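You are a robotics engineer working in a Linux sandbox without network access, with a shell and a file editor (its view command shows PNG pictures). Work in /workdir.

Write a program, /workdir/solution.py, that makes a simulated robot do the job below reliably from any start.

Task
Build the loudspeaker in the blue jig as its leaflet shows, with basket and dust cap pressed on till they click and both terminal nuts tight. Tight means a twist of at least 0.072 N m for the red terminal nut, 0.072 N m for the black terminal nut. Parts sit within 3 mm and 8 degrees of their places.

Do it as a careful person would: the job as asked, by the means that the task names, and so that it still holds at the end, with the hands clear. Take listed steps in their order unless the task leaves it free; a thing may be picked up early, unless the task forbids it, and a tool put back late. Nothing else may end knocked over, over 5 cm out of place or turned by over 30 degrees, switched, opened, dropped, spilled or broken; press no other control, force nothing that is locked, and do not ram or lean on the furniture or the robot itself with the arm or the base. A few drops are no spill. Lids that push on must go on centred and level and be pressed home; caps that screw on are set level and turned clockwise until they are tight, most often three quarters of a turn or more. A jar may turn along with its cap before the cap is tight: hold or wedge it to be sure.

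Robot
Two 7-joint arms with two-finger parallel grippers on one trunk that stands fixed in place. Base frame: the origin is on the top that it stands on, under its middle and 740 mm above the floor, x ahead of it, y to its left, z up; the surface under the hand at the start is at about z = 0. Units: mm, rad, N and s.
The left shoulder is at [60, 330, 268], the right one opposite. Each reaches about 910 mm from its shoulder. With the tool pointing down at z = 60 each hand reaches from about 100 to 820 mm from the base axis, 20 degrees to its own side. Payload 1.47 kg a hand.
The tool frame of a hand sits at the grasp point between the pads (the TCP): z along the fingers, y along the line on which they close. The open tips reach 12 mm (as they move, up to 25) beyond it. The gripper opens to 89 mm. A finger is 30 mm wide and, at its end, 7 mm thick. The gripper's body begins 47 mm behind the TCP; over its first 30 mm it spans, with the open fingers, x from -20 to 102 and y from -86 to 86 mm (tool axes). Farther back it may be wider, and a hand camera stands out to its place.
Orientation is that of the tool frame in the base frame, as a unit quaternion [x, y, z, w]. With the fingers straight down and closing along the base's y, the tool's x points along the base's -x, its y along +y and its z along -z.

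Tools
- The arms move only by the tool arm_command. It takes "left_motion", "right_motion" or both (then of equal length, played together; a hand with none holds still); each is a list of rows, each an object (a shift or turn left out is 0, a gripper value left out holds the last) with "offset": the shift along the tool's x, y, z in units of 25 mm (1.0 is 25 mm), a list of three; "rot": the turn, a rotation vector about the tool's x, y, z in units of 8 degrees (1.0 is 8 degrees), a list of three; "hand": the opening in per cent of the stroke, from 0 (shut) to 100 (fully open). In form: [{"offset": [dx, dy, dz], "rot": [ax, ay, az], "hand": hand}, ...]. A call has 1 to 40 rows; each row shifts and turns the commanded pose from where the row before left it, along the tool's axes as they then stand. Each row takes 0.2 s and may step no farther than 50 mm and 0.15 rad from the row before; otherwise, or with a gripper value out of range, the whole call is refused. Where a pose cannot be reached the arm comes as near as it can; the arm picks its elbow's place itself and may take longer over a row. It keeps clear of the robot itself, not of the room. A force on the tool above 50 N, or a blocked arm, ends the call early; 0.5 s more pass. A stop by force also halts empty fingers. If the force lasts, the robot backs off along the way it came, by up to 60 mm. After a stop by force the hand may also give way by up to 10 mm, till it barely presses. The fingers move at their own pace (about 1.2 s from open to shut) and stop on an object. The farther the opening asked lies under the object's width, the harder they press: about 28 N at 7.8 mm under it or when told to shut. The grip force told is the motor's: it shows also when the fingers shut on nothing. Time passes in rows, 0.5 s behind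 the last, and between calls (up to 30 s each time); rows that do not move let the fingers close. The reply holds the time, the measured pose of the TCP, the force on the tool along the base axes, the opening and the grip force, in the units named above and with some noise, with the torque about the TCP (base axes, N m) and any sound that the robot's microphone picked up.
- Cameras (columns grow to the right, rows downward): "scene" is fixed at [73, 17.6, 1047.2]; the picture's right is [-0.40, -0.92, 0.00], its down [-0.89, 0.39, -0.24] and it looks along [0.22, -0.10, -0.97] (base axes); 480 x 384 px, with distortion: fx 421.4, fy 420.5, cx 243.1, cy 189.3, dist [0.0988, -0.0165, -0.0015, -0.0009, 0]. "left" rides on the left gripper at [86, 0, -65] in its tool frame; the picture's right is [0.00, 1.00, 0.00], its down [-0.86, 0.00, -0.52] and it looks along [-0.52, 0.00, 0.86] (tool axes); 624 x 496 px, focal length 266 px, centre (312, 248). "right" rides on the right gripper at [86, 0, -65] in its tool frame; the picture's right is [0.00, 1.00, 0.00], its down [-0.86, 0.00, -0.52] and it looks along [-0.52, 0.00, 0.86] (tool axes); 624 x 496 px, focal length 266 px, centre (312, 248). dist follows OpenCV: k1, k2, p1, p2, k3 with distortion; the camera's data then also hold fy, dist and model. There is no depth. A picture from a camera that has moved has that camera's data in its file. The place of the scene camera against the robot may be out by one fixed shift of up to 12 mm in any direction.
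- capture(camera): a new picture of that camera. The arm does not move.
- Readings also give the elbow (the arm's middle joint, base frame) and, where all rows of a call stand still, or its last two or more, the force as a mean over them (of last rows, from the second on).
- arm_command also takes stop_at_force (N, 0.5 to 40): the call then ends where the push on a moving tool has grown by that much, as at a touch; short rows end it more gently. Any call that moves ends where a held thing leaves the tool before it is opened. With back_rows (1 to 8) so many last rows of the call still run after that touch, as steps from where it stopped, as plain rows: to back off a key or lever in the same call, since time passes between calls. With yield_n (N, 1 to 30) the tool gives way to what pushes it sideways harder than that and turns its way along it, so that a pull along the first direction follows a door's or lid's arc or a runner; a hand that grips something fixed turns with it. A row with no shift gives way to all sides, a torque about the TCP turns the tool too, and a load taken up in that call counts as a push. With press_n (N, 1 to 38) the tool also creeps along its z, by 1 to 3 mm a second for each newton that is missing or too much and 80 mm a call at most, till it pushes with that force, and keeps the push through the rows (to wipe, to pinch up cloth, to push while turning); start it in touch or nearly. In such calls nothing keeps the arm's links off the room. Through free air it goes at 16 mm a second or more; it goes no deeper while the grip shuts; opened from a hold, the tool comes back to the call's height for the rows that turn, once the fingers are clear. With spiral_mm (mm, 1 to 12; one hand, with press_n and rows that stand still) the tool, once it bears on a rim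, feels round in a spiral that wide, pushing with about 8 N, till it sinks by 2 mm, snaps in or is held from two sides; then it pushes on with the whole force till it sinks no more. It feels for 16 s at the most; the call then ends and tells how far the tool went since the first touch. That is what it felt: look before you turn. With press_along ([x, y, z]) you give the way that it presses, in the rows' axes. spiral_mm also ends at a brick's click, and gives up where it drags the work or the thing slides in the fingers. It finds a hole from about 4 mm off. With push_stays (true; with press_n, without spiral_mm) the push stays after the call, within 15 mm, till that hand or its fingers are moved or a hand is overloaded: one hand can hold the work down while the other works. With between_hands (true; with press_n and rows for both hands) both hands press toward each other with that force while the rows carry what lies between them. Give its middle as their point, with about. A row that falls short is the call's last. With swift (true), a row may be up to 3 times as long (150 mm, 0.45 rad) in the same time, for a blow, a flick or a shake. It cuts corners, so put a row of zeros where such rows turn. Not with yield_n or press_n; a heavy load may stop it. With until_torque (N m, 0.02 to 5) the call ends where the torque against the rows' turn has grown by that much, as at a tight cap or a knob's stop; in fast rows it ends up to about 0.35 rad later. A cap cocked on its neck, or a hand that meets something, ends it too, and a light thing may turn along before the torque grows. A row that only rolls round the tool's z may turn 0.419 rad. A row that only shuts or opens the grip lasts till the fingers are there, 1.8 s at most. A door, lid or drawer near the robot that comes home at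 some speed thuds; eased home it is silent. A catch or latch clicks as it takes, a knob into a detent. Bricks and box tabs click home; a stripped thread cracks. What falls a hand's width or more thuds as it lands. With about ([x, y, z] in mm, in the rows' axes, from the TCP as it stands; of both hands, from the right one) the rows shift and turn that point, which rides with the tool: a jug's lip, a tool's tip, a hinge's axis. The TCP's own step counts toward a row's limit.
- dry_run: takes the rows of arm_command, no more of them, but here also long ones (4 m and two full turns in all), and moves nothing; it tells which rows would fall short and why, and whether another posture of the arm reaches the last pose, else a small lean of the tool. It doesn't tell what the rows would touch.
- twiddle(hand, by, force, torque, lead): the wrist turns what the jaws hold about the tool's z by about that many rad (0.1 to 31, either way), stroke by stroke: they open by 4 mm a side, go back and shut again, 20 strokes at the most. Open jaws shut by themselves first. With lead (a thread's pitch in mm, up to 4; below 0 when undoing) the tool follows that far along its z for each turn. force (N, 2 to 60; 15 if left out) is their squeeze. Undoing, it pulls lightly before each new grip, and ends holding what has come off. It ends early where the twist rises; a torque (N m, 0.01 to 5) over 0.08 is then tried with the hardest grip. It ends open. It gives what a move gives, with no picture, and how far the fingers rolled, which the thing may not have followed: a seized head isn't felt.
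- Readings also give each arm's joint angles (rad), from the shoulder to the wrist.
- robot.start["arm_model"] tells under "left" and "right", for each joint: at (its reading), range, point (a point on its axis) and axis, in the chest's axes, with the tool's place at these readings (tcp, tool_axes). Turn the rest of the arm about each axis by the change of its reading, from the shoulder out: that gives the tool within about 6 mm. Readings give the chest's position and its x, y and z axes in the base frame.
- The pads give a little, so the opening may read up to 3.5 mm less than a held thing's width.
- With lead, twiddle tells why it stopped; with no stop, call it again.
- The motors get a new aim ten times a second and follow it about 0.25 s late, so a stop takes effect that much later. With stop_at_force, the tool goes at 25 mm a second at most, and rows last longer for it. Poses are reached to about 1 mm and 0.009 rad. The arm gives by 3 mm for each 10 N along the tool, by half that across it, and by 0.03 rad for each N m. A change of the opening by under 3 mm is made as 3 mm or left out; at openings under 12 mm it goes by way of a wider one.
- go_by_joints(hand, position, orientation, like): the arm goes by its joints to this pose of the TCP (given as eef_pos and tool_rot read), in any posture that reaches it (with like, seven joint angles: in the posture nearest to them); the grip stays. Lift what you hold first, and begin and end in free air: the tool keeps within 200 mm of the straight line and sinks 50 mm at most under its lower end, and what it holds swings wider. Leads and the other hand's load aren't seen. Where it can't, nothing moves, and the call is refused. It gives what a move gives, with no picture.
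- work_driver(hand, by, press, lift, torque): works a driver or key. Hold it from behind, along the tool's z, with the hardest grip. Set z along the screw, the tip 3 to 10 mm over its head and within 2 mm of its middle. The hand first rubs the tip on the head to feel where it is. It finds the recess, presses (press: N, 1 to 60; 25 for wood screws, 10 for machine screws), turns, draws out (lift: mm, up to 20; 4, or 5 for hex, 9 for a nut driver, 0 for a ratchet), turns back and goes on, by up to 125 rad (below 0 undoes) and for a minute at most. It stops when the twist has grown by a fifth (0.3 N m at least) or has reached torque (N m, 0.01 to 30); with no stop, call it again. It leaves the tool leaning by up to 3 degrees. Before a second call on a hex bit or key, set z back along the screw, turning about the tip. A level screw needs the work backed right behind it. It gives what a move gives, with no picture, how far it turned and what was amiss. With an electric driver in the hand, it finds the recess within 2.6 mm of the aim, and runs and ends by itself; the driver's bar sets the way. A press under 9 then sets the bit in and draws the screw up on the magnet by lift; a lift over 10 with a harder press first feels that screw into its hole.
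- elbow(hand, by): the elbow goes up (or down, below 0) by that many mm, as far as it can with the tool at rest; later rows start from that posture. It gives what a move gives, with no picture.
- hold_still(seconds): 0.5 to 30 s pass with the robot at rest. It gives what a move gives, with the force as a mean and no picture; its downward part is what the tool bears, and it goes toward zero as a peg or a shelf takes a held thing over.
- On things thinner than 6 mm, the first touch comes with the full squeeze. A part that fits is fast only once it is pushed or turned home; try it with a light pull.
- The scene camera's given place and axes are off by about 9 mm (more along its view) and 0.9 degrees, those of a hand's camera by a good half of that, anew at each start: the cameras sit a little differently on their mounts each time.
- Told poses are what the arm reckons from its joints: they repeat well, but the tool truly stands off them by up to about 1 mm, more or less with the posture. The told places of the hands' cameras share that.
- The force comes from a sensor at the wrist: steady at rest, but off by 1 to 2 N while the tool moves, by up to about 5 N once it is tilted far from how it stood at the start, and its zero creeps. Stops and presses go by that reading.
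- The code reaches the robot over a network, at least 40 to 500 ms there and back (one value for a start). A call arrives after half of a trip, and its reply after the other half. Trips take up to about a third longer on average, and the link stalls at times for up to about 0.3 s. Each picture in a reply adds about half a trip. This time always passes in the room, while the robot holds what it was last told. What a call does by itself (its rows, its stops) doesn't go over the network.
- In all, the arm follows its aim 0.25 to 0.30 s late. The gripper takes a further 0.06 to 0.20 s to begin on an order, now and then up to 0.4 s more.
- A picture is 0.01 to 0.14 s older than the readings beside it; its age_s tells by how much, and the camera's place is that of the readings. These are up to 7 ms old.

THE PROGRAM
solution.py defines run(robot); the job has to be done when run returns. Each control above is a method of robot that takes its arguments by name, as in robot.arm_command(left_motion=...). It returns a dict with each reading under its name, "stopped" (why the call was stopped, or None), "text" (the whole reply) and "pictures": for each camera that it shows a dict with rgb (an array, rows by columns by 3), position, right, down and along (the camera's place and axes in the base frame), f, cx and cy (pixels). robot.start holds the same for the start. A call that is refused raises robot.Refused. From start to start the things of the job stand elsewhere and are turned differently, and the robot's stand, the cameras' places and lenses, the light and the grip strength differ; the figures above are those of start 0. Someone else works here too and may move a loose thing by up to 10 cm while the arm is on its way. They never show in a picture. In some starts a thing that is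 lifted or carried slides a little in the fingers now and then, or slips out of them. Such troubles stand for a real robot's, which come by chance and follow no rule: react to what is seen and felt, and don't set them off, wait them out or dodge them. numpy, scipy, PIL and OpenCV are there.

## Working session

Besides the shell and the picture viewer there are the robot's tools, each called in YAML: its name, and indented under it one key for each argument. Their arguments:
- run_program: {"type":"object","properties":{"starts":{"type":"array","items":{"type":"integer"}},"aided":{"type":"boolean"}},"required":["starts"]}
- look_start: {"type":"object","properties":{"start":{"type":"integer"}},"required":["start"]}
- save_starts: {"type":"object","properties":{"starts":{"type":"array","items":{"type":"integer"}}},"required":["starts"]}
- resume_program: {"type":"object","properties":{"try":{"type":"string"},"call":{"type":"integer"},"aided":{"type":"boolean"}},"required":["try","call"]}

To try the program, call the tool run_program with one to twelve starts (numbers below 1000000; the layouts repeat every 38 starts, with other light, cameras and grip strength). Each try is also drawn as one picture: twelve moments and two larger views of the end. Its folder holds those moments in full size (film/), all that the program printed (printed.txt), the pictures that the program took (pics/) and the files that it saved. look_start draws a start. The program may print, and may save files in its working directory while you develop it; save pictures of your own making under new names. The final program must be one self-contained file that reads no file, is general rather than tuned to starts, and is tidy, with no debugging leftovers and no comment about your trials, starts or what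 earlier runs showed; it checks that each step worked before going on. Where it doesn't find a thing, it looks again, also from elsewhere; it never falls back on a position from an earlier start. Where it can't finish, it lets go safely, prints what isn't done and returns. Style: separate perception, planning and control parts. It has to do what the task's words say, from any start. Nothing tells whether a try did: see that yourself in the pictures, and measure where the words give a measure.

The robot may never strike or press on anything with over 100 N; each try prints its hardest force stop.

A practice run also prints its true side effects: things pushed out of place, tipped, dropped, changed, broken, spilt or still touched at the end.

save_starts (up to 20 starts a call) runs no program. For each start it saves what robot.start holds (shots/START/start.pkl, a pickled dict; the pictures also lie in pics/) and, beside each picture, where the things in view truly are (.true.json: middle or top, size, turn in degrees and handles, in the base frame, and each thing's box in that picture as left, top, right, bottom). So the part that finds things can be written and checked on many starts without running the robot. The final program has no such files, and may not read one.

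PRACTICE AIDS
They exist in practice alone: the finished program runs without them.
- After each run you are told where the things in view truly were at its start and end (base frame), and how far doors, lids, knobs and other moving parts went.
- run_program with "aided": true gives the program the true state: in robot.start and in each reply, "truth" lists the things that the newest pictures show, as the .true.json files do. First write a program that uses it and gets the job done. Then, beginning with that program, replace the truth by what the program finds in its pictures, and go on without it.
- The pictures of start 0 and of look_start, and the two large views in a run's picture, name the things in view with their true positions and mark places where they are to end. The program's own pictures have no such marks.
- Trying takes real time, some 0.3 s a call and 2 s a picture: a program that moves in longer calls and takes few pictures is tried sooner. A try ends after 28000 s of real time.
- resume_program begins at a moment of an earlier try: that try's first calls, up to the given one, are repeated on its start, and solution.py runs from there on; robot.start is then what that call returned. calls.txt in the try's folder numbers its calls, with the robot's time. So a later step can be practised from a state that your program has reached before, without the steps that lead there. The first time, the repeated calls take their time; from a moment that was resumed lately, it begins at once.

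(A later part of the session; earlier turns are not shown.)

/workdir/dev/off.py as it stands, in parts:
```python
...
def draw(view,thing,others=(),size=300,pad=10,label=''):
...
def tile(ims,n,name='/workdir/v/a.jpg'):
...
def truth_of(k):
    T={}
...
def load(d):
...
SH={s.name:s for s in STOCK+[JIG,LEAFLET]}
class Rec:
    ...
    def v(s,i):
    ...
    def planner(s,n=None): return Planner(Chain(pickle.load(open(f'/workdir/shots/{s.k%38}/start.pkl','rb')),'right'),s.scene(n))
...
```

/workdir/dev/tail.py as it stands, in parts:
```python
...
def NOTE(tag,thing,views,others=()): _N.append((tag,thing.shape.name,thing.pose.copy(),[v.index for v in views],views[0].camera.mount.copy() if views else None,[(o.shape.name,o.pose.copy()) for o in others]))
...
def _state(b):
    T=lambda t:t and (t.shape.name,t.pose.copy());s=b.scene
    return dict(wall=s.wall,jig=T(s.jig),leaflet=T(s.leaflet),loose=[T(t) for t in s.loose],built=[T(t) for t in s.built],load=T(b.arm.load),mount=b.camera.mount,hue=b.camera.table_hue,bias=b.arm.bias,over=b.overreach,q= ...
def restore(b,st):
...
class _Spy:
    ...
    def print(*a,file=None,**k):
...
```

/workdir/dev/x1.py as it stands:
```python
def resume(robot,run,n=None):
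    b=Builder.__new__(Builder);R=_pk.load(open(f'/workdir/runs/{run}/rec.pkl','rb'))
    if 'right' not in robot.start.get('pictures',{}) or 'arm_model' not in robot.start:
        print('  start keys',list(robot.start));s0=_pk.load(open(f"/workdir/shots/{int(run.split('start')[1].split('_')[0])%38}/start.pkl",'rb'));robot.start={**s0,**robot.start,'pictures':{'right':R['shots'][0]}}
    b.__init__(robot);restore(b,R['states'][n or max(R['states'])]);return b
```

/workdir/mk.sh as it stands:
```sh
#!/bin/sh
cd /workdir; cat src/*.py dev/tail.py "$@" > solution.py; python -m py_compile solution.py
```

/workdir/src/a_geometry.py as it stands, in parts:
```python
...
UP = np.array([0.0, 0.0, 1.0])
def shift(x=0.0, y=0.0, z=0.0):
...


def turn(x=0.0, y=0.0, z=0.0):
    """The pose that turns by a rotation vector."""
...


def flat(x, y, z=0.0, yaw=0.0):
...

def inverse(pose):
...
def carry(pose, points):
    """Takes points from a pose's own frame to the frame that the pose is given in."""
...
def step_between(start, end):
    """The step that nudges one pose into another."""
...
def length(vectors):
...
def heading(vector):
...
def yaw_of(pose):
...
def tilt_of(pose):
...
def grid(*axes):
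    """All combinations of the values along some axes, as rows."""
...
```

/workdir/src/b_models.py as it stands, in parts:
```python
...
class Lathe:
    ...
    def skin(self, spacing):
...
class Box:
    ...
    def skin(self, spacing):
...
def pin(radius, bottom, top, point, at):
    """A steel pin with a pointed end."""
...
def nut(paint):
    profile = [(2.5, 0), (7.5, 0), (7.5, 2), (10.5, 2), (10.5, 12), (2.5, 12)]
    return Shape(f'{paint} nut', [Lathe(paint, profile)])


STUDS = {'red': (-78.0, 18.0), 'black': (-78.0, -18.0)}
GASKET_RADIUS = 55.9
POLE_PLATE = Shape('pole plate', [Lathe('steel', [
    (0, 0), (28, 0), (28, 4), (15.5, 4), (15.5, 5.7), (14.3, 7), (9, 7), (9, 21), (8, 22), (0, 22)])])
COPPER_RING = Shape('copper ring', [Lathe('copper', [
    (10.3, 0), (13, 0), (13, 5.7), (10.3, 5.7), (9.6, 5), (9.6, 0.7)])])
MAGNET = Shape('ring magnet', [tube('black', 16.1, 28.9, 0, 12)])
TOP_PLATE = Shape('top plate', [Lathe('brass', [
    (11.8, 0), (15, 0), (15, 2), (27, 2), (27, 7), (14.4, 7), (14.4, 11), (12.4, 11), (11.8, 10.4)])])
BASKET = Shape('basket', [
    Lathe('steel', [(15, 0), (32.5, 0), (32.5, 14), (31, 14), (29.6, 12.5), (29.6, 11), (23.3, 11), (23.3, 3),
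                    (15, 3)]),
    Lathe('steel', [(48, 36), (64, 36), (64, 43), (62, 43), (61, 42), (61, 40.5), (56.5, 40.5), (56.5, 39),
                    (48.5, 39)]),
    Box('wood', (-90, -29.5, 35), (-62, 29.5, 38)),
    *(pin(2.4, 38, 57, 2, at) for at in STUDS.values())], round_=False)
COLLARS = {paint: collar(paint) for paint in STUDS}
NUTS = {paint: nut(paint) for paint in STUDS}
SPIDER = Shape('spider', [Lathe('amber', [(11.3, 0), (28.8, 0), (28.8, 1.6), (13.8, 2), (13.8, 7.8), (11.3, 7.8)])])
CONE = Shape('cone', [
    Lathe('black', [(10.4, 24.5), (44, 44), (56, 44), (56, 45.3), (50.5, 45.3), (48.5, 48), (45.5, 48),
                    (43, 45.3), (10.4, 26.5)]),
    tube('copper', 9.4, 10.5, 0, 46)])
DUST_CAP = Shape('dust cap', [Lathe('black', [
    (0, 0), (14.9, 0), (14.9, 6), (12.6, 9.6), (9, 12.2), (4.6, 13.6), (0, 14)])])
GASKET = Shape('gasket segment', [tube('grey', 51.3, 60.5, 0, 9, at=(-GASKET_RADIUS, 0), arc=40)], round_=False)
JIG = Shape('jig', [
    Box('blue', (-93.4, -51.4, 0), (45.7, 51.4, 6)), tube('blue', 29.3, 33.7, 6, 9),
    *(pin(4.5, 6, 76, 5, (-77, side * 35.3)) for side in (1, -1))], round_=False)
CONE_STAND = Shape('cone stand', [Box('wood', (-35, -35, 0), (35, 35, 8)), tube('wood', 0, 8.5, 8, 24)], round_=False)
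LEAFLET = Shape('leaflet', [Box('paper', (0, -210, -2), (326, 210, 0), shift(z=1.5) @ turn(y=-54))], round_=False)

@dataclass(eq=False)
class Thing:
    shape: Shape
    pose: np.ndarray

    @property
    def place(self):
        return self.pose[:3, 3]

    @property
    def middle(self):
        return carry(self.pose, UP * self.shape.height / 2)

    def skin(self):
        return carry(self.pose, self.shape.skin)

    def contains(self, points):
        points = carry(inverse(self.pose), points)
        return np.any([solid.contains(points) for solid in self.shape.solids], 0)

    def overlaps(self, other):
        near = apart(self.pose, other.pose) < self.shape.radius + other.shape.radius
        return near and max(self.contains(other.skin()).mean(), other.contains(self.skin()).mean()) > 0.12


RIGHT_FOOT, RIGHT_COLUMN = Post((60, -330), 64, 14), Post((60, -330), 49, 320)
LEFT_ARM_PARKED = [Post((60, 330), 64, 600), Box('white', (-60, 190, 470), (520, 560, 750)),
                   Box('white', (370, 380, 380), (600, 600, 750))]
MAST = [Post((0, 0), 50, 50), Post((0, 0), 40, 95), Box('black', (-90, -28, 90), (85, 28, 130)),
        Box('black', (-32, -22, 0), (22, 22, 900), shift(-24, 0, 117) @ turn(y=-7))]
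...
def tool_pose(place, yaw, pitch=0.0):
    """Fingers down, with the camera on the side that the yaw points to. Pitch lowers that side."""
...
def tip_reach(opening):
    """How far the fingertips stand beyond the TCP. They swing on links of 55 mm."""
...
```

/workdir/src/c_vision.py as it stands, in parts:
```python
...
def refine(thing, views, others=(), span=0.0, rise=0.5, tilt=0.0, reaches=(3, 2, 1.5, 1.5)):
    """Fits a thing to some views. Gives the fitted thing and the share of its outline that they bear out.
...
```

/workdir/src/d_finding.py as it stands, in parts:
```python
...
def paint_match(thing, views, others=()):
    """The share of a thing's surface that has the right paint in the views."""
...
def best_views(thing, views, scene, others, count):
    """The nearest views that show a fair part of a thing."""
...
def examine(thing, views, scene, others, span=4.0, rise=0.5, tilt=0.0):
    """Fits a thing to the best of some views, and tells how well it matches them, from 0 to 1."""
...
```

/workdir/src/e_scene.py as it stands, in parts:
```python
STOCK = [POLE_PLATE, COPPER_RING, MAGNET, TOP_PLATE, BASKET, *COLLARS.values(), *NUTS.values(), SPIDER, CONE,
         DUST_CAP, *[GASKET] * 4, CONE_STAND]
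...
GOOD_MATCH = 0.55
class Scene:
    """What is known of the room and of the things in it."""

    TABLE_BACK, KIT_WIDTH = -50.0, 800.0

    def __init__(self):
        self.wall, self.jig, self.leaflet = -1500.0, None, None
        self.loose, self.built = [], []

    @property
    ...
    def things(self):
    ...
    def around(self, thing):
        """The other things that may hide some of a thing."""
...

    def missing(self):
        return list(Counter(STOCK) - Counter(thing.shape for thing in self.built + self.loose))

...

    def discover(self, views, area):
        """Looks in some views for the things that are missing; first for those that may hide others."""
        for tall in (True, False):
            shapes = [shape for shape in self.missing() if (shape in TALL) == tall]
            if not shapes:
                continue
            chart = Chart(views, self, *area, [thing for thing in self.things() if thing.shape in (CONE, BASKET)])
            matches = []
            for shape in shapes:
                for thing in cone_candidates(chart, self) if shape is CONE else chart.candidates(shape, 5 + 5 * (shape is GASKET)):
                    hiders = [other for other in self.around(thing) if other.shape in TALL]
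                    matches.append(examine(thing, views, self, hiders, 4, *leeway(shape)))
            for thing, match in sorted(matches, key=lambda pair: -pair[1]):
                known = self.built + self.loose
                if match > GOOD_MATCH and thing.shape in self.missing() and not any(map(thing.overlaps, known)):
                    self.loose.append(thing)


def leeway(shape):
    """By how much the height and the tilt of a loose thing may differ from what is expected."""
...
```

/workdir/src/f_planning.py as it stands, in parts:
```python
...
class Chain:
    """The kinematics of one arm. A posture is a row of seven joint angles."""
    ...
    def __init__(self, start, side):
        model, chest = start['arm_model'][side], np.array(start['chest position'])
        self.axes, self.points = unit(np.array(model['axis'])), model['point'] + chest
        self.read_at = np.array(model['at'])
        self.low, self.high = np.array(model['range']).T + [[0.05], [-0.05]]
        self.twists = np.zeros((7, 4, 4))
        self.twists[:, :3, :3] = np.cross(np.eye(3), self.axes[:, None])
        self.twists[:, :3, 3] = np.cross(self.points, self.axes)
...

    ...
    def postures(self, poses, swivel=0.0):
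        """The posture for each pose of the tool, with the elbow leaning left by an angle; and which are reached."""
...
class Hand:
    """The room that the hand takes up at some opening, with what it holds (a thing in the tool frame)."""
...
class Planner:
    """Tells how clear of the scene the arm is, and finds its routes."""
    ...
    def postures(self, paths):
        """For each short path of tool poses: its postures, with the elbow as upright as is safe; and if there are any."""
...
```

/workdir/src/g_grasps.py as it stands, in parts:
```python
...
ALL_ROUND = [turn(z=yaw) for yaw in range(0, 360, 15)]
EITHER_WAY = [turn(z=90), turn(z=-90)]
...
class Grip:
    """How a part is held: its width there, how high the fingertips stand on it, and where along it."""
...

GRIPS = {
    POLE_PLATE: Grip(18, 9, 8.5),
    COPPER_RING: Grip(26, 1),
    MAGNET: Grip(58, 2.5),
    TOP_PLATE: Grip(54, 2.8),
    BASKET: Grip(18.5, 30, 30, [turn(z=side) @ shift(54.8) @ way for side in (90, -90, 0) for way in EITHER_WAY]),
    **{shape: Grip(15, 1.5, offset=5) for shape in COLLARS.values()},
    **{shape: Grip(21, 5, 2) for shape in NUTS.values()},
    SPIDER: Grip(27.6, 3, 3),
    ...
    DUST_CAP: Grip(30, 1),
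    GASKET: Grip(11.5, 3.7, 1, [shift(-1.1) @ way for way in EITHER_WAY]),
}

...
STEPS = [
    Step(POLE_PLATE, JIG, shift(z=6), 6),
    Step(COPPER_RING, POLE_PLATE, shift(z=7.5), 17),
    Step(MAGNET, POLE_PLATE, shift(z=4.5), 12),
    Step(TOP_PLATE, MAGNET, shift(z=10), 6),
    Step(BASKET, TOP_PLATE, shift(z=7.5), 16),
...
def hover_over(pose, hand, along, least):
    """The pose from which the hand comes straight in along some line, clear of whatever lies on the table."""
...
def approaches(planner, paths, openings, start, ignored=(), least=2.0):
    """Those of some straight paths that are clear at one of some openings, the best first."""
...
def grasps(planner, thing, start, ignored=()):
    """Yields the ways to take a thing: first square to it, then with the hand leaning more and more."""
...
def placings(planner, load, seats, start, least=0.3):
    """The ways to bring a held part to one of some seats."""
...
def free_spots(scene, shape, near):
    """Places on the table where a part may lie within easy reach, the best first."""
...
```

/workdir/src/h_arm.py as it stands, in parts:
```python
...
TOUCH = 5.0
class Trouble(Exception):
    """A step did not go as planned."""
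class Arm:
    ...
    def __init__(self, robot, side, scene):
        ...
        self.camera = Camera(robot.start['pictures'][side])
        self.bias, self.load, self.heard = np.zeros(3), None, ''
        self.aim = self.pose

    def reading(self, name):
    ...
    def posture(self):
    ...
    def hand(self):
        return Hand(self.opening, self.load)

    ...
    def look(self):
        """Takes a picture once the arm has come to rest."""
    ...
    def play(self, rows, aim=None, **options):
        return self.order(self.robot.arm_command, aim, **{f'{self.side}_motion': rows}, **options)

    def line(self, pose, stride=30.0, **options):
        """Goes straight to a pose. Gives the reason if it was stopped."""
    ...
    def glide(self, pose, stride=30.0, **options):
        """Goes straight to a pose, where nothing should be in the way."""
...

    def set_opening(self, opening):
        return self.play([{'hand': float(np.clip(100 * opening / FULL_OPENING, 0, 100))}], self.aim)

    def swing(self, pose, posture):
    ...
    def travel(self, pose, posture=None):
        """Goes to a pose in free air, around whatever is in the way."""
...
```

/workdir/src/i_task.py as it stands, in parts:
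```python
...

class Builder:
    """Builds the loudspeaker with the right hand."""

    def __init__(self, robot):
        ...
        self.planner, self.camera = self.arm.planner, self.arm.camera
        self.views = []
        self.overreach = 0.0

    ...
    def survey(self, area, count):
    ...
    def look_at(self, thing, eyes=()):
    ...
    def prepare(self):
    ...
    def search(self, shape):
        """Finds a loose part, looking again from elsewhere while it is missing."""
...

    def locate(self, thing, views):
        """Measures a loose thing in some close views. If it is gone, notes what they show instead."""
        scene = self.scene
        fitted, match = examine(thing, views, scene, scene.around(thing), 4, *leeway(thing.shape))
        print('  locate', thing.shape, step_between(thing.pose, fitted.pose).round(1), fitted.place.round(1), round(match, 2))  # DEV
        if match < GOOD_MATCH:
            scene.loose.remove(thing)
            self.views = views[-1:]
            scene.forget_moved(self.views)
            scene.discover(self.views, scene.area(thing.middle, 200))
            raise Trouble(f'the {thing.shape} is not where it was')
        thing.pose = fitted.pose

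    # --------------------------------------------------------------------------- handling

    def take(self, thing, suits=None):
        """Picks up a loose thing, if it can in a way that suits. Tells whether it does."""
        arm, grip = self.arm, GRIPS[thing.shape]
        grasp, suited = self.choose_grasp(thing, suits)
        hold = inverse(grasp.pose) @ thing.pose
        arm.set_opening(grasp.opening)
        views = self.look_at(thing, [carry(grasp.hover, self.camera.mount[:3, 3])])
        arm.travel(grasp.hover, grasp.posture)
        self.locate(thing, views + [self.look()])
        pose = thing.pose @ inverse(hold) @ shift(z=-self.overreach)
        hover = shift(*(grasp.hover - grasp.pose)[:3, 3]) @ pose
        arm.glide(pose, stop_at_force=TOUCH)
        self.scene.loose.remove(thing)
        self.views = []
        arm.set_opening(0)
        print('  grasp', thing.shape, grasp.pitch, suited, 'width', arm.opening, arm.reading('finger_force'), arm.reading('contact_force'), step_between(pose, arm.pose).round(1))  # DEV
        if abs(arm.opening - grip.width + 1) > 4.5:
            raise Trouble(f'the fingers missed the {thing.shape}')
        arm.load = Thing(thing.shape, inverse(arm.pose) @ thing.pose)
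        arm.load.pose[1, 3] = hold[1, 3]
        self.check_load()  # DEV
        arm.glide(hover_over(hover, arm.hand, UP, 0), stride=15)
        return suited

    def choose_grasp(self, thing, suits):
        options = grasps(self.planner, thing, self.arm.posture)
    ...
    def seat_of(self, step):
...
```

resume_program:
  try: "016_start18"
  call: 349

```text
start 18: the program ran to its end; ended at 676 s after 22 calls; force stops 0; side effects: none; picture: runs/017_start18/film.png
truly, at the start (base frame, mm): pole plate middle [167.0, 25.0, 11.0], turned -144.0 degrees; copper ring middle [100.0, -170.0, 3.0], turned 75.0 degrees; ring magnet middle [301.0, 82.0, 6.0], turned 124.0 degrees; top plate middle [392.0, -56.0, 6.0], turned 114.0 degrees; red terminal collar middle [460.0, -349.0, 4.0], turned 14.0 degrees; black terminal collar middle [558.0, -487.0, 4.0], turned -44.0 degrees; yellow spider middle [417.0, -152.0, 4.0], turned 83.0 degrees; speaker cone middle [324.0, -391.0, 24.0], turned 167.0 degrees; gasket segment middle [181.0, -207.0, 5.0], turned 62.0 degrees; gasket segment middle [212.0, -361.0, 5.0], turned -119.0 degrees; gasket segment middle [412.0, -524.0, 5.0], turned 92.0 degrees; speaker basket middle [500.0, 93.0, 29.0], turned 103.0 degrees; red terminal nut middle [319.0, -142.0, 6.0], turned 153.0 degrees; black terminal nut middle [208.0, -87.0, 6.0], turned -21.0 degrees; dust cap middle [506.0, -206.0, 7.0], turned 108.0 degrees; cone stand middle [490.0, -480.0, 12.0], turned -90.0 degrees
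truly, at the end (base frame, mm): pole plate middle [385.0, -234.0, 17.0], turned 157.0 degrees; ring magnet middle [385.0, -234.0, 17.0], turned 80.0 degrees; top plate middle [385.0, -233.0, 26.0], turned 25.0 degrees; red terminal collar middle [308.0, -217.0, 71.0], turned -14.0 degrees; black terminal collar middle [308.0, -252.0, 71.0], turned -59.0 degrees; yellow spider middle [417.0, -152.0, 4.0], turned 83.0 degrees; speaker cone middle [324.0, -391.0, 24.0], turned 167.0 degrees; gasket segment middle [270.0, -540.0, 5.0], turned -37.0 degrees; gasket segment middle [181.0, -207.0, 5.0], turned 62.0 degrees; gasket segment middle [212.0, -361.0, 5.0], turned -119.0 degrees; gasket segment middle [412.0, -524.0, 5.0], turned 92.0 degrees; speaker basket middle [372.0, -234.0, 57.0], turned -89.0 degrees; red terminal nut middle [307.0, -217.0, 81.0], turned -131.0 degrees; black terminal nut middle [208.0, -87.0, 6.0], turned -21.0 degrees; dust cap middle [506.0, -206.0, 7.0], turned 108.0 degrees; loudspeaker leaflet middle [639.0, -235.0, 133.0], turned -90.0 degrees
6.28 633.0 [  -0.3   -0.4   -0.8   -0.1    0.1 -180. ] [ 0.6 -0.4  0.4] [0.05 0.08 0.01] 31.5 [-0.098 -0.583  0.592  2.871  0.433  0.822  1.679] ['fingers rolled: 6.283', 'strokes: 3'] None
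[-0.4  0.4 -0.7  0.5  0.4  0. ] 0.9003205128205127
12.56 668.8 [  -0.4    0.1   -1.3    0.1   -0.1 -111.6] [ 0.2 -0.7  0.1] [0.11 0.03 0.01] 31.5 [ 0.129 -0.527  0.349  2.889  0.248  0.77   0.63 ] ['fingers rolled: 5.742', 'strokes: 4', 'stopped: the twist at the wrist rose to the torque asked for'] the twist at the wrist rose to the torque asked for
[ 0.7 -0.5 -0.7 -0.6 -0.1 -0. ] 0.8366946778711485
cpu 1
```

```bash
cd /workdir && cat > /tmp/a.py <<'E'
exec(open('/workdir/dev/off.py').read())
R=Rec('017*');ims=[]
for R in (Rec('016*'),Rec('017*')):
    for tag,name,pose,vs,m,o in R.notes:
        for i in vs: ims.append(draw(R.v(i),Thing(SH[name],pose),(),300,25,str(i)))
R=Rec('015*')
for i in (-2,-1): ims.append(draw(R.v(i),Thing(SH[name],pose),(),300,25,str(i)))
tile(ims,5)
E
python /tmp/a.py
```

```text
(no output)
```

View /workdir/v/a.jpg

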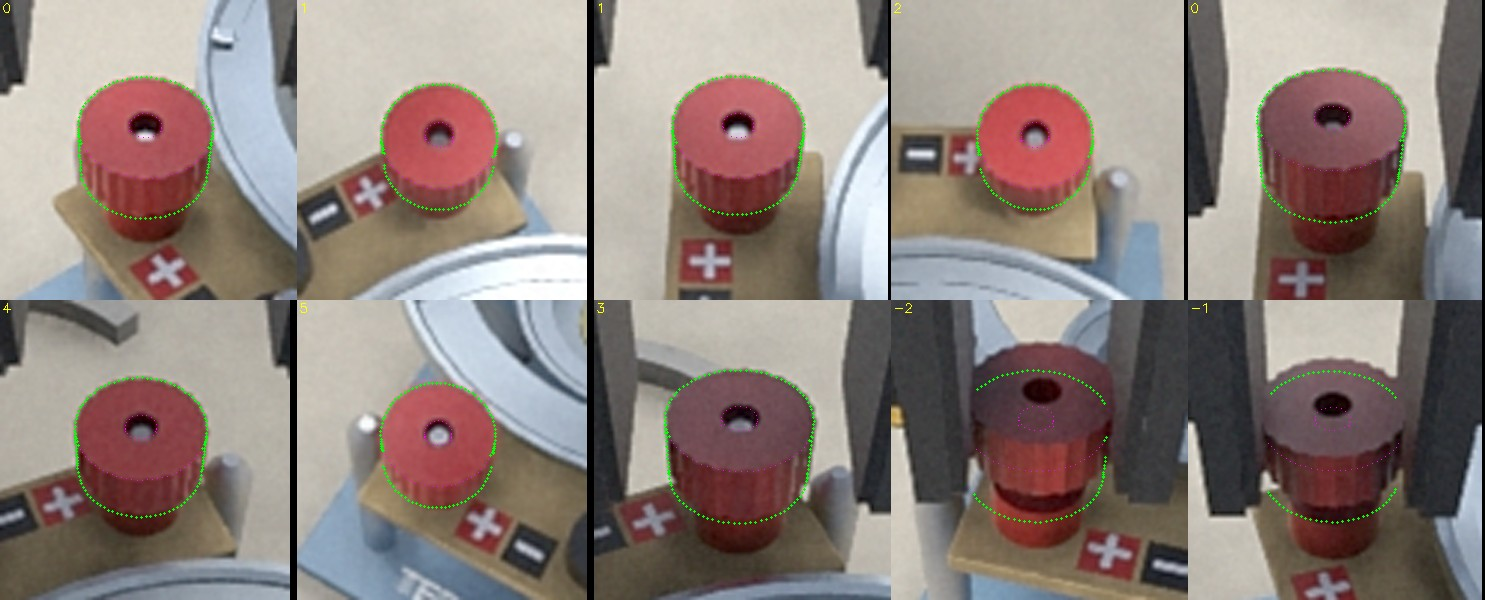

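```bash
cd /workdir && awk '$1>=52' runs/015*/log.txt | grep -v '^#' | grep -oE '^[0-9]+ [a-z_]+|\[[-0-9., ]{36,}\]' | paste -sd' ' | sed 's/arm_command//g;s/, /,/g'; python - <<'E'
import pickle
s=pickle.load(open('/workdir/shots/0/start.pkl','rb'));print(s['arm_model']['right']['range'])
E
cat > dev/x2.py <<'E'
def experiment(robot):
    b=resume(robot,'017_start18');arm=b.arm;sc=b.scene
    P=lambda t:print(t,step_between(p0,arm.pose).round(1)[5],arm.reading('contact_force'),arm.reading('torque')[2],arm.heard,arm.reply['stopped'])
    th=Thing(NUTS['red'],shift(-.3,1.2,.4)@b.seat_of(STEPS[7]))
    p0=tool_pose(th.place+UP*(5+tip_reach(21)),90)
    arm.travel(shift(z=25)@p0);arm.glide(p0);P('open');arm.set_opening(0);P('shut')
    arm.line(arm.aim@turn(z=-60));P('undone')
    arm.play([{'rot':[0,0,1]}]*20,until_torque=.05);P('fast')
    arm.set_opening(26);P('open');arm.set_opening(0)
    arm.play([{'rot':[0,0,.125]}]*40,until_torque=.1);P('slow');arm.play([{}]*3);P('rest')
    for i in range(12):
        arm.line(arm.aim@turn(z=3));P(i)
E
./mk.sh dev/x1.py dev/x2.py; tail -1 runs/017_start18/calls.txt
```

```text
52 go_by_joints [0.44,-0.59,-0.0,2.84,-0.01,0.9,-2.98] [0.445,-0.592,-0.009,2.838,-0.017,0.901,-2.976] 53  [0.445,-0.592,-0.009,2.838,-0.017,0.901,-2.974] 54 capture 55  [0.503,-0.56,-0.073,2.859,-0.063,0.845,-2.941] 56  [0.503,-0.55,-0.075,2.866,-0.063,0.831,-2.939] 57  [0.506,-0.531,-0.082,2.864,-0.061,0.819,-2.953] 58  [0.504,-0.513,-0.077,2.883,-0.066,0.771,-2.937] 59  [0.504,-0.513,-0.077,2.883,-0.066,0.771,-2.937] 60 capture 61  [0.417,-0.511,0.019,2.885,0.003,0.768,-2.464] 62  [0.33,-0.515,0.117,2.887,0.073,0.768,-1.995] 63  [0.244,-0.524,0.213,2.889,0.148,0.768,-1.525] 64  [0.155,-0.534,0.312,2.885,0.218,0.775,-1.052] 65  [0.066,-0.548,0.412,2.882,0.29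,0.789,-0.581] 66  [-0.019,-0.567,0.508,2.88,0.368,0.803,-0.122] 67  [-0.108,-0.593,0.606,2.873,0.443,0.824,0.344] 68  [-0.199,-0.628,0.703,2.864,0.522,0.853,0.806] 69  [-0.286,-0.674,0.796,2.855,0.606,0.89,1.267] 70  [-0.37,-0.731,0.885,2.848,0.688,0.935,1.726] 71  [-0.37,-0.731,0.885,2.848,0.688,0.935,1.726] 72 capture [-0.316,-0.113,-0.033,1.672,-0.003,1.583,0.0] [-0.37,-0.731,0.885,2.848,0.688,0.935,1.726]
[[-3.05433, 3.05433], [-2.02458, 2.05949], [-3.05433, 3.05433], [-0.05236, 3.15905], [-3.05433, 3.05433], [-1.65806, 3.10669], [-3.05433, 3.05433]]
371 675.6 s capture
```

resume_program:
  try: "017_start18"
  call: 371

```text
start 18: the program ran to its end; ended at 701 s after 21 calls; force stops 0; side effects: dr nut red is still touched; picture: runs/018_start18/film.png
truly, at the start (base frame, mm): pole plate middle [167.0, 25.0, 11.0], turned -144.0 degrees; copper ring middle [100.0, -170.0, 3.0], turned 75.0 degrees; ring magnet middle [301.0, 82.0, 6.0], turned 124.0 degrees; top plate middle [392.0, -56.0, 6.0], turned 114.0 degrees; red terminal collar middle [460.0, -349.0, 4.0], turned 14.0 degrees; black terminal collar middle [558.0, -487.0, 4.0], turned -44.0 degrees; yellow spider middle [417.0, -152.0, 4.0], turned 83.0 degrees; speaker cone middle [324.0, -391.0, 24.0], turned 167.0 degrees; gasket segment middle [181.0, -207.0, 5.0], turned 62.0 degrees; gasket segment middle [212.0, -361.0, 5.0], turned -119.0 degrees; gasket segment middle [412.0, -524.0, 5.0], turned 92.0 degrees; speaker basket middle [500.0, 93.0, 29.0], turned 103.0 degrees; red terminal nut middle [319.0, -142.0, 6.0], turned 153.0 degrees; black terminal nut middle [208.0, -87.0, 6.0], turned -21.0 degrees; dust cap middle [506.0, -206.0, 7.0], turned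 108.0 degrees; cone stand middle [490.0, -480.0, 12.0], turned -90.0 degrees
truly, at the end (base frame, mm): pole plate middle [385.0, -236.0, 17.0], turned 157.0 degrees; ring magnet middle [385.0, -236.0, 17.0], turned 79.0 degrees; top plate middle [385.0, -237.0, 27.0], turned 21.0 degrees; red terminal collar middle [307.0, -217.0, 71.0], turned -18.0 degrees; black terminal collar middle [305.0, -252.0, 70.0], turned -63.0 degrees; yellow spider middle [417.0, -152.0, 4.0], turned 83.0 degrees; speaker cone middle [324.0, -391.0, 24.0], turned 167.0 degrees; gasket segment middle [270.0, -540.0, 5.0], turned -37.0 degrees; gasket segment middle [181.0, -207.0, 5.0], turned 62.0 degrees; gasket segment middle [212.0, -361.0, 5.0], turned -119.0 degrees; gasket segment middle [412.0, -524.0, 5.0], turned 92.0 degrees; speaker basket middle [371.0, -237.0, 57.0], turned -93.0 degrees; red terminal nut middle [306.0, -217.0, 81.0], turned -148.0 degrees; black terminal nut middle [208.0, -87.0, 6.0], turned -21.0 degrees; dust cap middle [506.0, -206.0, 7.0], turned 108.0 degrees; loudspeaker leaflet middle [639.0, -235.0, 133.0], turned -90.0 degrees
open 0.2 [ 0.6 -0.7 -0.3] 0.02  None
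shut 0.2 [ 0.8 -0.3  0.4] 0.0  None
undone 60.1 [ 0.9 -1.   0.1] -0.01  None
fast 17.0 [ 0.3 -1.6  0.6] -0.09  stopped in row 7 (right hand): the torque grew by the amount asked; the commanded pose is now the measured one
open 17.1 [ 0.7 -0.5  0. ] 0.0  None
slow 15.0 [ 0.5 -0.9  0.2] -0.04  stopped in row 4 (right hand): the torque grew by the amount asked; the commanded pose is now the measured one
rest 15.0 [ 0.4 -1.1  0.4] -0.04  None
0 12.3 [ 0.7 -0.6  0. ] 0.08  None
1 9.7 [ 0.5 -0.8  0.3] 0.13  None
2 6.6 [ 0.6 -0.6  0.3] 0.13  None
3 3.8 [ 0.8 -0.8  0.1] 0.17  None
4 0.6 [ 0.7 -0.9  0.3] 0.17  None
5 -2.3 [ 0.6 -1.   0.3] 0.19  None
6 -5.2 [ 0.3 -1.   0.6] 0.24  None
7 -8.2 [ 0.2 -1.1  0.4] 0.24  None
8 -11.3 [ 0.2 -1.   0.4] 0.27  None
9 -14.0 [ 0.4 -1.3  0.3] 0.31  None
10 -17.1 [ 0.1 -1.5  0.5] 0.3  None
11 -20.1 [-0.4 -0.4  0.4] 0.3  None
cpu 1
```

```bash
cd /workdir && cat >> dev/off.py <<'E'
def layout(k):
    T=truth_of(k);th=[x for x in map(true_thing,T) if x];sc=Scene()
    L=[t for t in T if t['name']=='loudspeaker leaflet']
    if not L: return None,None
    x,y,_=L[0]['centre'];sc.jig=Thing(JIG,flat(x-254,y));sc.wall=y-360
    sc.leaflet=[t for t in th if t.shape is LEAFLET][0];sc.loose=[t for t in th if t.shape is not LEAFLET]
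    return sc,Planner(Chain(pickle.load(open(f'/workdir/shots/{k%38}/start.pkl','rb')),'right'),sc)
E
cat > /tmp/a.py <<'E'
exec(open('/workdir/dev/off.py').read())
D={}
for k in range(38):
    sc,pl=layout(k)
    if not sc: print(k,'no leaflet');continue
    D.setdefault(tuple(sc.jig.place[:2]),[]).append(k)
for j,ks in sorted(D.items()):
    sc,pl=layout(ks[0]);out=[]
    for at in STUDS.values():
        p=sc.jig.place+[*at,0];q,ok=pl.postures([[tool_pose(p+z*UP,90) for z in (98,140)]]);out.append((round(length(p[:2]-[60,-330])),bool(ok[0]),q[0,0,:4]))
    print(np.array(j),ks,out)
E
python /tmp/a.py
```

```text
0 no leaflet
1 no leaflet
2 no leaflet
3 no leaflet
4 no leaflet
6 no leaflet
8 no leaflet
9 no leaflet
10 no leaflet
13 no leaflet
14 no leaflet
15 no leaflet
16 no leaflet
17 no leaflet
18 no leaflet
19 no leaflet
20 no leaflet
25 no leaflet
26 no leaflet
27 no leaflet
28 no leaflet
29 no leaflet
32 no leaflet
33 no leaflet
34 no leaflet
35 no leaflet
36 no leaflet
37 no leaflet
[ 285. -135.] [30] [(259, True, array([ 0.23, -0.73,  0.85,  2.9 ])), (230, True, array([ 0.28, -0.84,  0.74,  2.99]))]
[ 292. -152.] [31] [(249, True, array([ 0.21, -0.76,  0.81,  2.93])), (222, True, array([ 0.24, -0.88,  0.71,  3.02]))]
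[ 335. -185.] [7, 24] [(256, True, array([ 0.29, -0.6 ,  0.48,  2.94])), (234, True, array([ 0.24, -0.7 ,  0.41,  3.01]))]
[ 385. -235.] [22, 23] [(272, True, array([ 0.43, -0.48, -0.  ,  2.9 ])), (259, True, array([ 0.3 , -0.54, -0.  ,  2.94]))]
[ 385. -111.] [11] [(342, True, array([-0.15, -0.33,  0.94,  2.66])), (318, True, array([-0.04, -0.38,  0.77,  2.74]))]
[387. -74.] [5] [(370, True, array([-0.35, -0.28,  1.2 ,  2.56])), (344, True, array([-0.46, -0.55,  1.26,  2.62]))]
[ 394. -252.] [21] [(273, True, array([ 0.36, -0.47,  0.  ,  2.9 ])), (263, True, array([ 0.23, -0.52,  0.  ,  2.93]))]
[ 395. -143.] [12] [(329, True, array([-0.13, -0.35,  0.84,  2.7 ])), (308, True, array([-0.08, -0.41,  0.71,  2.77]))]
```

```bash
cd /workdir && cat > /tmp/a.py <<'E'
exec(open('/workdir/dev/off.py').read())
J={}
for k in range(38):
    s=pickle.load(open(f'/workdir/shots/{k}/start.pkl','rb'));best=[]
    for x in range(185,540,50):
        for y in range(-535,-30,50):
            tot=0
            for c in ('scene','right','left'):
                p=s['pictures'][c];L=np.log(p['rgb'].astype(np.float32)+8);b=L[...,2]-L[...,0]
                P=grid(np.arange(-90,44,8)+x,np.arange(-48,49,8)+y,[6])-p['position'];z=P@p['along'];uv=np.c_[P@p['right']/z*p['f']+p['cx'],P@p['down']/z*p['f']+p['cy']].round().astype(int)
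                ok=(uv>=0).all(1)&(uv[:,0]<b.shape[1])&(uv[:,1]<b.shape[0]);v=b[uv[ok,1],uv[ok,0]]-np.percentile(b,15);tot+=((v>.46)&(v<.9)).sum()/len(P)
            best.append((round(tot,2),x,y))
    best.sort(reverse=True);J[k]=best[0][1:]
    if best[0][0]<.5: print(k,best[:2])
pickle.dump(J,open('/workdir/dev/jigs.pkl','wb'))
D={}
for k,j in J.items(): D.setdefault(j,[]).append(k)
for j in sorted(D): print(j,D[j],round(np.hypot(j[0]-138,min(abs(j[1]+330-18),abs(j[1]+330+18)))))
E
python /tmp/a.py
```

```text
(285, -135) [30, 31] 230
(335, -385) [6, 14] 200
(335, -235) [21] 212
(335, -185) [7, 24] 234
(385, -435) [10, 15, 19, 25] 262
(385, -335) [3, 32, 34, 36] 247
(385, -235) [2, 8, 16, 18, 22, 23, 26, 29, 33] 259
(385, -185) [9, 12] 278
(385, -135) [0, 1, 4, 5, 11, 13, 17, 20, 27, 28, 35, 37] 304
```

```bash
cd /workdir && python - <<'E'
def sub(p,*pairs):
    s=open(p).read()
    for a,b in zip(pairs[::2],pairs[1::2]):
        assert a in s,(p,a); s=s.replace(a,b)
    open(p,'w').write(s)
open('dev/ed.py','w').write('''def sub(p,*pairs):
    p='/workdir/src/'+[f for f in __import__('os').listdir('/workdir/src') if f.startswith(p)][0];s=open(p).read()
    for a,b in zip(pairs[::2],pairs[1::2]):
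        if isinstance(a,tuple): i=s.index(a[0]);s=s[:i]+b+(s[s.index(a[1],i):] if a[1] else '')
        else: assert a in s,(p,a); s=s.replace(a,b)
    open(p,'w').write(s)
''')
exec(open('dev/ed.py').read())
sub('b_',"(28, 4), (15.5, 4), (15.5, 5.7), (14.3, 7), (9, 7)","(28, 5), (15.5, 5), (15.5, 6.7), (14.3, 8), (9, 8)",
 "(10.5, 2), (10.5, 12)","(10.25, 2), (10.25, 12)","(-90, -29.5, 35), (-62, 29.5, 38)","(-90, -29.5, 35.5), (-62, 29.5, 38.7)","pin(2.4, 38, 57, 2, at)","pin(2.4, 38.7, 57.3, 1.5, at)")
sub('f_',"+ [[0.05], [-0.05]]","+ [[0.03], [-0.03]]")
sub('e_',"        self.loose, self.built = [], []\n","        self.loose, self.built, self.load = [], [], None\n",
 '"""What is known of the room and of the things in it."""','"""What is known of the room and of the things in it. The load is what the hand holds, in the tool frame."""',
 ("    def missing(self):","    def discover("),'''    def overhanging(self, thing, floor):
        """The loose things that reach over a thing, above some height."""
        plan = cKDTree(thing.skin()[:, :2])
        return [other for other in self.loose if other is not thing and other.shape is not CONE_STAND
                and (plan.query(other.skin()[other.skin()[:, 2] > floor, :2])[0] < 4).any()]

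    def missing(self):
        return list(Counter(STOCK) - Counter(thing.shape for thing in [*self.built, *self.loose, self.load] if thing))

    def forget_moved(self, views):
        """Forgets the loose things that some new views no longer show in their places. Tells if there are any."""
        count = len(self.loose)
        for thing in list(self.loose):
            others = self.around(thing)
            near = [view for view in best_views(thing, views, self, others, 2) if length(view.eye - thing.middle) < 360]
            if near and paint_match(thing, near, others) < 0.5 and examine(thing, near, self, others)[1] < 0.3:
                print('  forget', thing.shape, thing.place.round())  # DEV
                NOTE('forget', thing, near, others)  # DEV
                self.loose.remove(thing)
        return len(self.loose) < count

''',"                    self.loose.append(thing)\n","                    self.loose.append(thing)\n                    print('  found', thing.shape, thing.place.round(), round(tilt_of(thing.pose)), round(match, 2))  # DEV\n")
sub('g_',"Grip(18, 9, 8.5)","Grip(18, 10, 9.5)","Grip(21, 5, 2)","Grip(20.5, 6.5, 2)",
 "    GASKET: Grip(11.5, 3.7, 1, [shift(-1.1) @ way for way in EITHER_WAY]),\n",
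 "    GASKET: Grip(10.5, 3.7, 1, [spot @ way for spot in (shift(-1.1), *GASKET_ENDS) for way in EITHER_WAY]),\n",
 "GRIPS = {","GASKET_ENDS = [shift(-GASKET_RADIUS) @ turn(z=32 * side) @ shift(GASKET_RADIUS - 0.2, 8.2 * side) for side in (1, -1)]\nGRIPS = {",
 ("@dataclass\nclass Step","@dataclass\nclass Approach"),'''@dataclass(eq=False)
class Step:
    """A part goes to a seat in the frame of its base.

    Above the seat by `mouth`, it meets what guides it; above it by `proud`, it is let go or has to be driven home.
    """
    shape: Shape
    base: Shape
    seat: np.ndarray
    mouth: float
    proud: float = 0.0


STEPS = [
    Step(POLE_PLATE, JIG, shift(z=6), 3),
    Step(COPPER_RING, POLE_PLATE, shift(z=8), 14),
    Step(MAGNET, POLE_PLATE, shift(z=5), 9),
    Step(TOP_PLATE, MAGNET, shift(z=10), 3),
    Step(BASKET, TOP_PLATE, shift(z=7.2), 13, 1.4),
    *(Step(COLLARS[paint], BASKET, shift(*STUDS[paint], 38.7), 19, 9) for paint in ('black', 'red')),
    *(Step(NUTS[paint], BASKET, shift(*STUDS[paint], 46.7), 11, 4.4) for paint in ('red', 'black')),
    Step(SPIDER, BASKET, shift(z=11), 3),
    Step(CONE, SPIDER, shift(z=-16), 24),
    Step(DUST_CAP, CONE, shift(z=40), 6, 1.4),
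    *(Step(GASKET, BASKET, turn(z=side) @ shift(GASKET_RADIUS, 0, 40.5), 5) for side in (180, 90, 0, 270)),
]


''')
sub('h_',"self.bias, self.load, self.heard = np.zeros(3), None, ''","self.bias, self.heard = np.zeros(3), ''","Hand(self.opening, self.load)","Hand(self.opening, self.planner.scene.load)",
"    def set_opening(","""    def rise(self, least=0.0):
        \"\"\"Lifts the hand, with what it holds, clear of whatever lies on the table.\"\"\"
        self.glide(hover_over(self.aim, self.hand, UP, least), 15)

    def set_opening(""")
sub('i_',("    def locate(self",None),'''    def locate(self, thing, views):
        """Measures a loose thing in some close views, and checks that all round it is as it was."""
        scene = self.scene
        fitted, match = examine(thing, views, scene, scene.around(thing), 4, *leeway(thing.shape))
        print('  locate', thing.shape, step_between(thing.pose, fitted.pose).round(1), fitted.place.round(1), round(match, 2))  # DEV
        NOTE('locate', fitted, views)  # DEV
        if match > GOOD_MATCH:
            thing.pose = fitted.pose
        else:
            scene.loose.remove(thing)
        if scene.forget_moved(views[-1:]) or thing not in scene.loose:
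            self.views, self.lost_at = views[-1:], thing.middle
            raise Trouble(f'something has moved at the {thing.shape}')

    def inspect(self, step):
        """Checks that a part sits on its seat, and measures it and the basket anew."""
        scene, thing = self.scene, self.scene.built[-1]
        views = [self.look()]
        views += self.look_at(thing, [views[0].eye])
        for part in [part for part in scene.built if part.shape is BASKET or part is thing]:
            fitted, support = refine(part, views, scene.around(part), 3, 2, 2)
            print('  built', part.shape, step_between(part.pose, fitted.pose).round(1), carry(inverse(scene.jig.pose), fitted.place).round(1), round(support, 2))  # DEV
            if support > 0.45:
                part.pose = fitted.pose
        NOTE('built', fitted, views, scene.around(thing))  # DEV
        miss = step_between(self.seat_of(step), thing.pose)
        print('  miss', miss.round(1))  # DEV

    # --------------------------------------------------------------------------- handling

    def clear_away(self, things):
        for thing in things:
            print(f'moving the {thing.shape} out of the way')
            self.take(thing)
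            self.set_aside()

    def choose_grasp(self, thing, suits):
        """The best grasp of a thing, if possible one that suits; and whether it does."""
        scene, start = self.scene, self.arm.posture
        self.clear_away(scene.overhanging(thing, thing.skin()[:, 2].max()))
        if not next(grasps(self.planner, thing, start), None):
            self.clear_away(blockers(self.planner, thing, start))
        options = grasps(self.planner, thing, start)
        first = next(options, None)
        if not first:
            raise Trouble(f'there is no way to take the {thing.shape}')
        for grasp in itertools.chain([first], options) if suits else ():
            if grasp.pitch:
                break
            if suits(Thing(thing.shape, inverse(grasp.pose) @ thing.pose)):
                return grasp, True
        return first, False

    def take(self, thing, suits=None):
        """Picks up a loose thing, if it can in a way that suits. Tells whether it does."""
        arm, scene = self.arm, self.scene
        grasp, suited = self.choose_grasp(thing, suits)
        hold = inverse(grasp.pose) @ thing.pose
        arm.set_opening(grasp.opening)
        views = self.look_at(thing, [carry(grasp.hover, self.camera.mount[:3, 3])])
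        arm.travel(grasp.hover, grasp.posture)
        self.locate(thing, views + [self.look()])
        pose = thing.pose @ inverse(hold) @ shift(z=-self.overreach)
        scene.loose.remove(thing)
        self.views, self.lost_at = [], thing.middle
        arm.glide(pose, stop_at_force=TOUCH)
        view = arm.look()
        seen, support = refine(thing, [view], scene.around(thing), 2, 0.1)
        print('  down', thing.shape, 'lean', grasp.pitch, suited, step_between(pose, arm.pose).round(1), step_between(thing.pose, seen.pose).round(1), round(support, 2))  # DEV
        NOTE('down', seen, [view])  # DEV
        if support < 0.35:
            raise Trouble(f'the {thing.shape} is not between the fingers')
        arm.set_opening(0)
        scene.load = Thing(thing.shape, inverse(arm.pose) @ thing.pose)
        scene.load.pose[1, 3] = hold[1, 3]
        self.check_load()
        arm.glide(hover_over(shift(*(grasp.hover - grasp.pose)[:3, 3]) @ pose, arm.hand, UP, 0), 15)
        self.feel_load()
        return suited

    def holds(self):
        return self.scene.load and abs(self.arm.opening + 1 - GRIPS[self.scene.load.shape].width) < 4.5

    def feel_load(self):
        self.lost_at = self.arm.pose[:3, 3]
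        if not self.holds():
            raise Trouble(f'the fingers do not hold the {self.scene.load.shape}')

    def check_load(self):
        """Measures how the held part sits in the fingers."""
        load, view = self.scene.load, self.arm.look()
        self.feel_load()
        held = Thing(load.shape, view.tool @ load.pose)
        fitted, support = refine(held, [view], (), 2, 0.1, 0)
        free, free_support = refine(held, [view], (), 3, 3, 4)
        print('  load', self.arm.opening, step_between(load.pose, inverse(view.tool) @ fitted.pose).round(1), round(support, 2), step_between(load.pose, inverse(view.tool) @ free.pose).round(1), round(free_support, 2))  # DEV
        NOTE('load', held, [view])  # DEV

    def release(self, way):
        """Lets go of the load and lifts the hand."""
        self.arm.set_opening(way.opening)
        self.scene.load = None
        self.arm.rise(way.hover[2, 3] - self.arm.aim[2, 3])
        self.views, self.lost_at = [], None

    def set_aside(self):
        """Sets the held part down upright, where it is easy to take."""
        arm, load = self.arm, self.scene.load
        spots = itertools.islice(free_spots(self.scene, load.shape, arm.pose[:3, 3]), 8)
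        way = next((way for spot in spots for way in placings(
            self.planner, load, [shift(*spot) @ spin for spin in ALL_ROUND], arm.posture, 4)), None)
        if not way:
            raise Trouble(f'there is no room to set down the {load.shape}')
        arm.travel(way.hover, way.posture)
        self.check_load()
        arm.glide(shift(z=5) @ way.pose, stop_at_force=TOUCH)
        arm.line(shift(z=-1.5) @ way.pose, 1.0, stop_at_force=3)
        print('  aside', way.pose[:3, 3].round(), step_between(way.pose, arm.pose).round(1), arm.reading('contact_force'))  # DEV
        self.release(way)
        self.scene.loose.insert(0, Thing(load.shape, way.pose @ load.pose))

    # ------------------------------------------------------------------------- assembling

    def seat_of(self, step):
        base = next(thing for thing in self.scene.things() if thing.shape is step.base)
        yaw = yaw_of(base.pose)
        if base.shape.round:
            yaw = heading(base.place - carry(self.scene.jig.pose, (-77, 0, 0)))
        return flat(*base.place, yaw) @ step.seat

    def fit(self, step):
        """Brings a part to its seat. A nut is also started on its thread."""
        arm, scene, seat = self.arm, self.scene, shift(z=step.proud) @ self.seat_of(step)
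        seats = [seat @ spin for spin in ALL_ROUND] if step.shape.round else [seat]

        def ways_for(load):
            return placings(self.planner, load, seats, arm.posture)

        in_the_way = scene.overhanging(Thing(step.shape, seat), seat[2, 3] - 4)
        self.clear_away(thing for thing in in_the_way if thing.shape is not step.shape)
        if not self.take(self.search(step.shape), ways_for):
            self.set_aside()
            if not self.take(self.search(step.shape), ways_for):
                raise Trouble(f'the {step.shape} cannot be brought to its seat')
        ways = placings(self.planner, scene.load, seats, arm.posture, -0.5)
        way = ways[0]
        if step.shape in NUTS.values():
            way = min((other for other in ways if other.opening == way.opening), key=lambda other: other.posture[6])
        arm.travel(way.hover, way.posture)
        self.check_load()
        arm.heard = ''
        self.insert(step, way.pose)
        scene.built.append(Thing(step.shape, seat))
        if step.shape in NUTS.values():
            self.screw(way, step.proud)
        self.release(way)

    def insert(self, step, pose):
        """Lowers the hand to a pose. If the part catches on an edge, feels round for the way in."""
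        arm = self.arm
        arm.glide(shift(z=step.mouth + 4) @ pose, stop_at_force=TOUCH)
        stopped = arm.line(shift(z=-1.5) @ pose, 1.5, stop_at_force=TOUCH)
        print('  seat', step_between(pose, arm.pose).round(1), arm.reading('contact_force'), bool(stopped))  # DEV
        if arm.pose[2, 3] - pose[2, 3] > 1.5:
            arm.play([{}] * 2, press_n=6, spiral_mm=3)
            print('  spiral', step_between(pose, arm.pose).round(1), arm.reading('contact_force'), arm.reply['stopped'])  # DEV

    def press_home(self, thing):
        """Presses on a part with the fingertips, straight down and ever harder, until it clicks."""
        arm, (opening, height) = self.arm, PRESS_SPOTS[thing.shape]
        top = thing.place + (height + tip_reach(opening) + 4) * UP
        outward = heading(top - self.planner.chain.shoulder)
        poses = [tool_pose(top, outward + yaw) for yaw in (0, 25, -25, 180)]
        ways = approaches(self.planner, [(hover_over(pose, Hand(opening), UP, 20), pose) for pose in poses],
                          [opening], arm.posture)
        if not ways:
            raise Trouble(f'there is no way to press on the {thing.shape}')
        arm.set_opening(opening)
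        arm.travel(ways[0].hover, ways[0].posture)
        arm.glide(ways[0].pose, stop_at_force=TOUCH)
        zero = arm.reading('contact_force')
        arm.line(shift(z=-5) @ arm.aim, 2)
        for _ in range(20):
            force = arm.reading('contact_force') - zero
            print('  press', step_between(ways[0].pose, arm.pose).round(1), force.round(1), arm.opening, arm.heard)  # DEV
            if clicked(arm.heard) or force[2] > HARDEST_PRESS:
                break
            sideways = 0.7 * (top - arm.pose[:3, 3]) + 0.1 * force
            arm.line(shift(*sideways[:2], -1.3) @ arm.aim, 0.5)
        arm.aim = arm.pose
        arm.rise(30)
        if not clicked(arm.heard):
            raise Trouble(f'the {thing.shape} did not click')

    def screw(self, way, travel):
        """Runs the held nut down its stud stroke by stroke, and tightens it."""
        arm, start, turned, snug = self.arm, way.pose, 0.0, False
        sweep = min(270.0, np.degrees(self.planner.chain.high[6] - way.posture[6]) - 5)
        for _ in range(24):
            if snug and self.tighten():
                return
            if snug:
                snug = False
            else:
                row = {'rot': [0, 0, sweep / 30 / 8], 'offset': [0, 0, 1.0 / 30 / 25]}
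                snug = bool(arm.play([row] * 30, until_torque=0.06, **({} if turned else {'press_n': 3})))
                turned += sweep
            print('  stroke', round(sweep), step_between(start, arm.pose).round(1), arm.reading('contact_force'), arm.reading('torque')[2], snug, arm.heard, arm.posture)  # DEV
            arm.set_opening(25)
            grip = shift(z=-min(travel, NUT_PITCH * turned / 360)) @ start
            arm.glide(shift(z=12) @ arm.aim)
            arm.set_opening(way.opening)
            arm.swing(shift(z=12) @ grip, way.posture)
            arm.glide(grip, stop_at_force=TOUCH)
            arm.set_opening(0)
        raise Trouble('a nut does not get tight')

    def tighten(self):
        """Turns the held nut on in small steps, until the wrist at rest feels that it is tight. Tells if it is."""
        arm = self.arm
        twists = [arm.reading('torque')[2]]
        while len(twists) < 24 and min(twists[-2:]) < TIGHT:
            arm.line(arm.aim @ turn(z=3))
            twists.append(arm.reading('torque')[2])
        print('  twists', np.array(twists))  # DEV
        return min(twists[-2:]) >= TIGHT

    def do(self, step):
        print('  ---', step.shape, self.arm.reply['t'], self.robot.n)  # DEV
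        self.persist(self.fit, step)
        if step.shape in PRESS_SPOTS:
            self.inspect(step)
            self.persist(self.press_home, self.scene.built[-1])
        self.inspect(step)

    def persist(self, action, *arguments):
        """Tries an action several times, and puts things in order between the tries."""
        for attempt in range(ATTEMPTS):
            try:
                if attempt:
                    self.recover()
                return action(*arguments)
            except Trouble as trouble:
                print(f'trouble: {trouble}')
        raise Trouble('too many tries failed')

    def recover(self):
        """Frees the hand, and looks at the place where things went wrong."""
        arm, scene = self.arm, self.scene
        if self.holds():
            arm.rise(25)
            self.set_aside()
        else:
            if scene.load:
                self.lost_at = arm.pose[:3, 3]
                arm.set_opening(arm.opening + 8)
            scene.load = None
            arm.rise(25)
        if self.lost_at is not None:
            area = scene.area(self.lost_at, 150)
            self.survey(area, 2)
            scene.forget_moved(self.views)
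            scene.discover(self.views, area)
            self.lost_at = None


def clicked(sounds):
    return bool(re.search('snap|click', sounds))


def run(robot):
    builder = Builder(robot)
    builder.prepare()
    print('  prepared', builder.scene.missing(), builder.overreach, builder.arm.bias)  # DEV
    for step in STEPS:
        builder.do(step)
''',"        self.views = []\n        self.overreach","        self.views, self.lost_at = [], None\n        self.overreach",
"\nclass Builder:","""ATTEMPTS = 3
HARDEST_PRESS = 40.0
TIGHT = 0.13
NUT_PITCH = 0.8


class Builder:""")
sub('g_',"\n\n@dataclass(eq=False)\nclass Step","""
# For the parts that click: the opening at which the fingertips bear on them, and the height at which they do.
PRESS_SPOTS = {BASKET: (50.0, 14.0), DUST_CAP: (0.0, 14.0)}


@dataclass(eq=False)
class Step""")
E
sed -i 's/b.arm.load/b.scene.load/g' dev/tail.py; sed -i 's/;return b$/;b.arm.aim=b.arm.pose;return b/' dev/x1.py; echo 'def NOTE(*a): pass' >> dev/off.py
cat > dev/x2.py <<'E'
def experiment(robot):
    b=resume(robot,'015_start18',37);print([t.shape for t in b.scene.built][-1],b.scene.missing())
    for step in STEPS[7:]: b.do(step)
E
./mk.sh dev/x1.py dev/x2.py
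```

```text
(no output)
```

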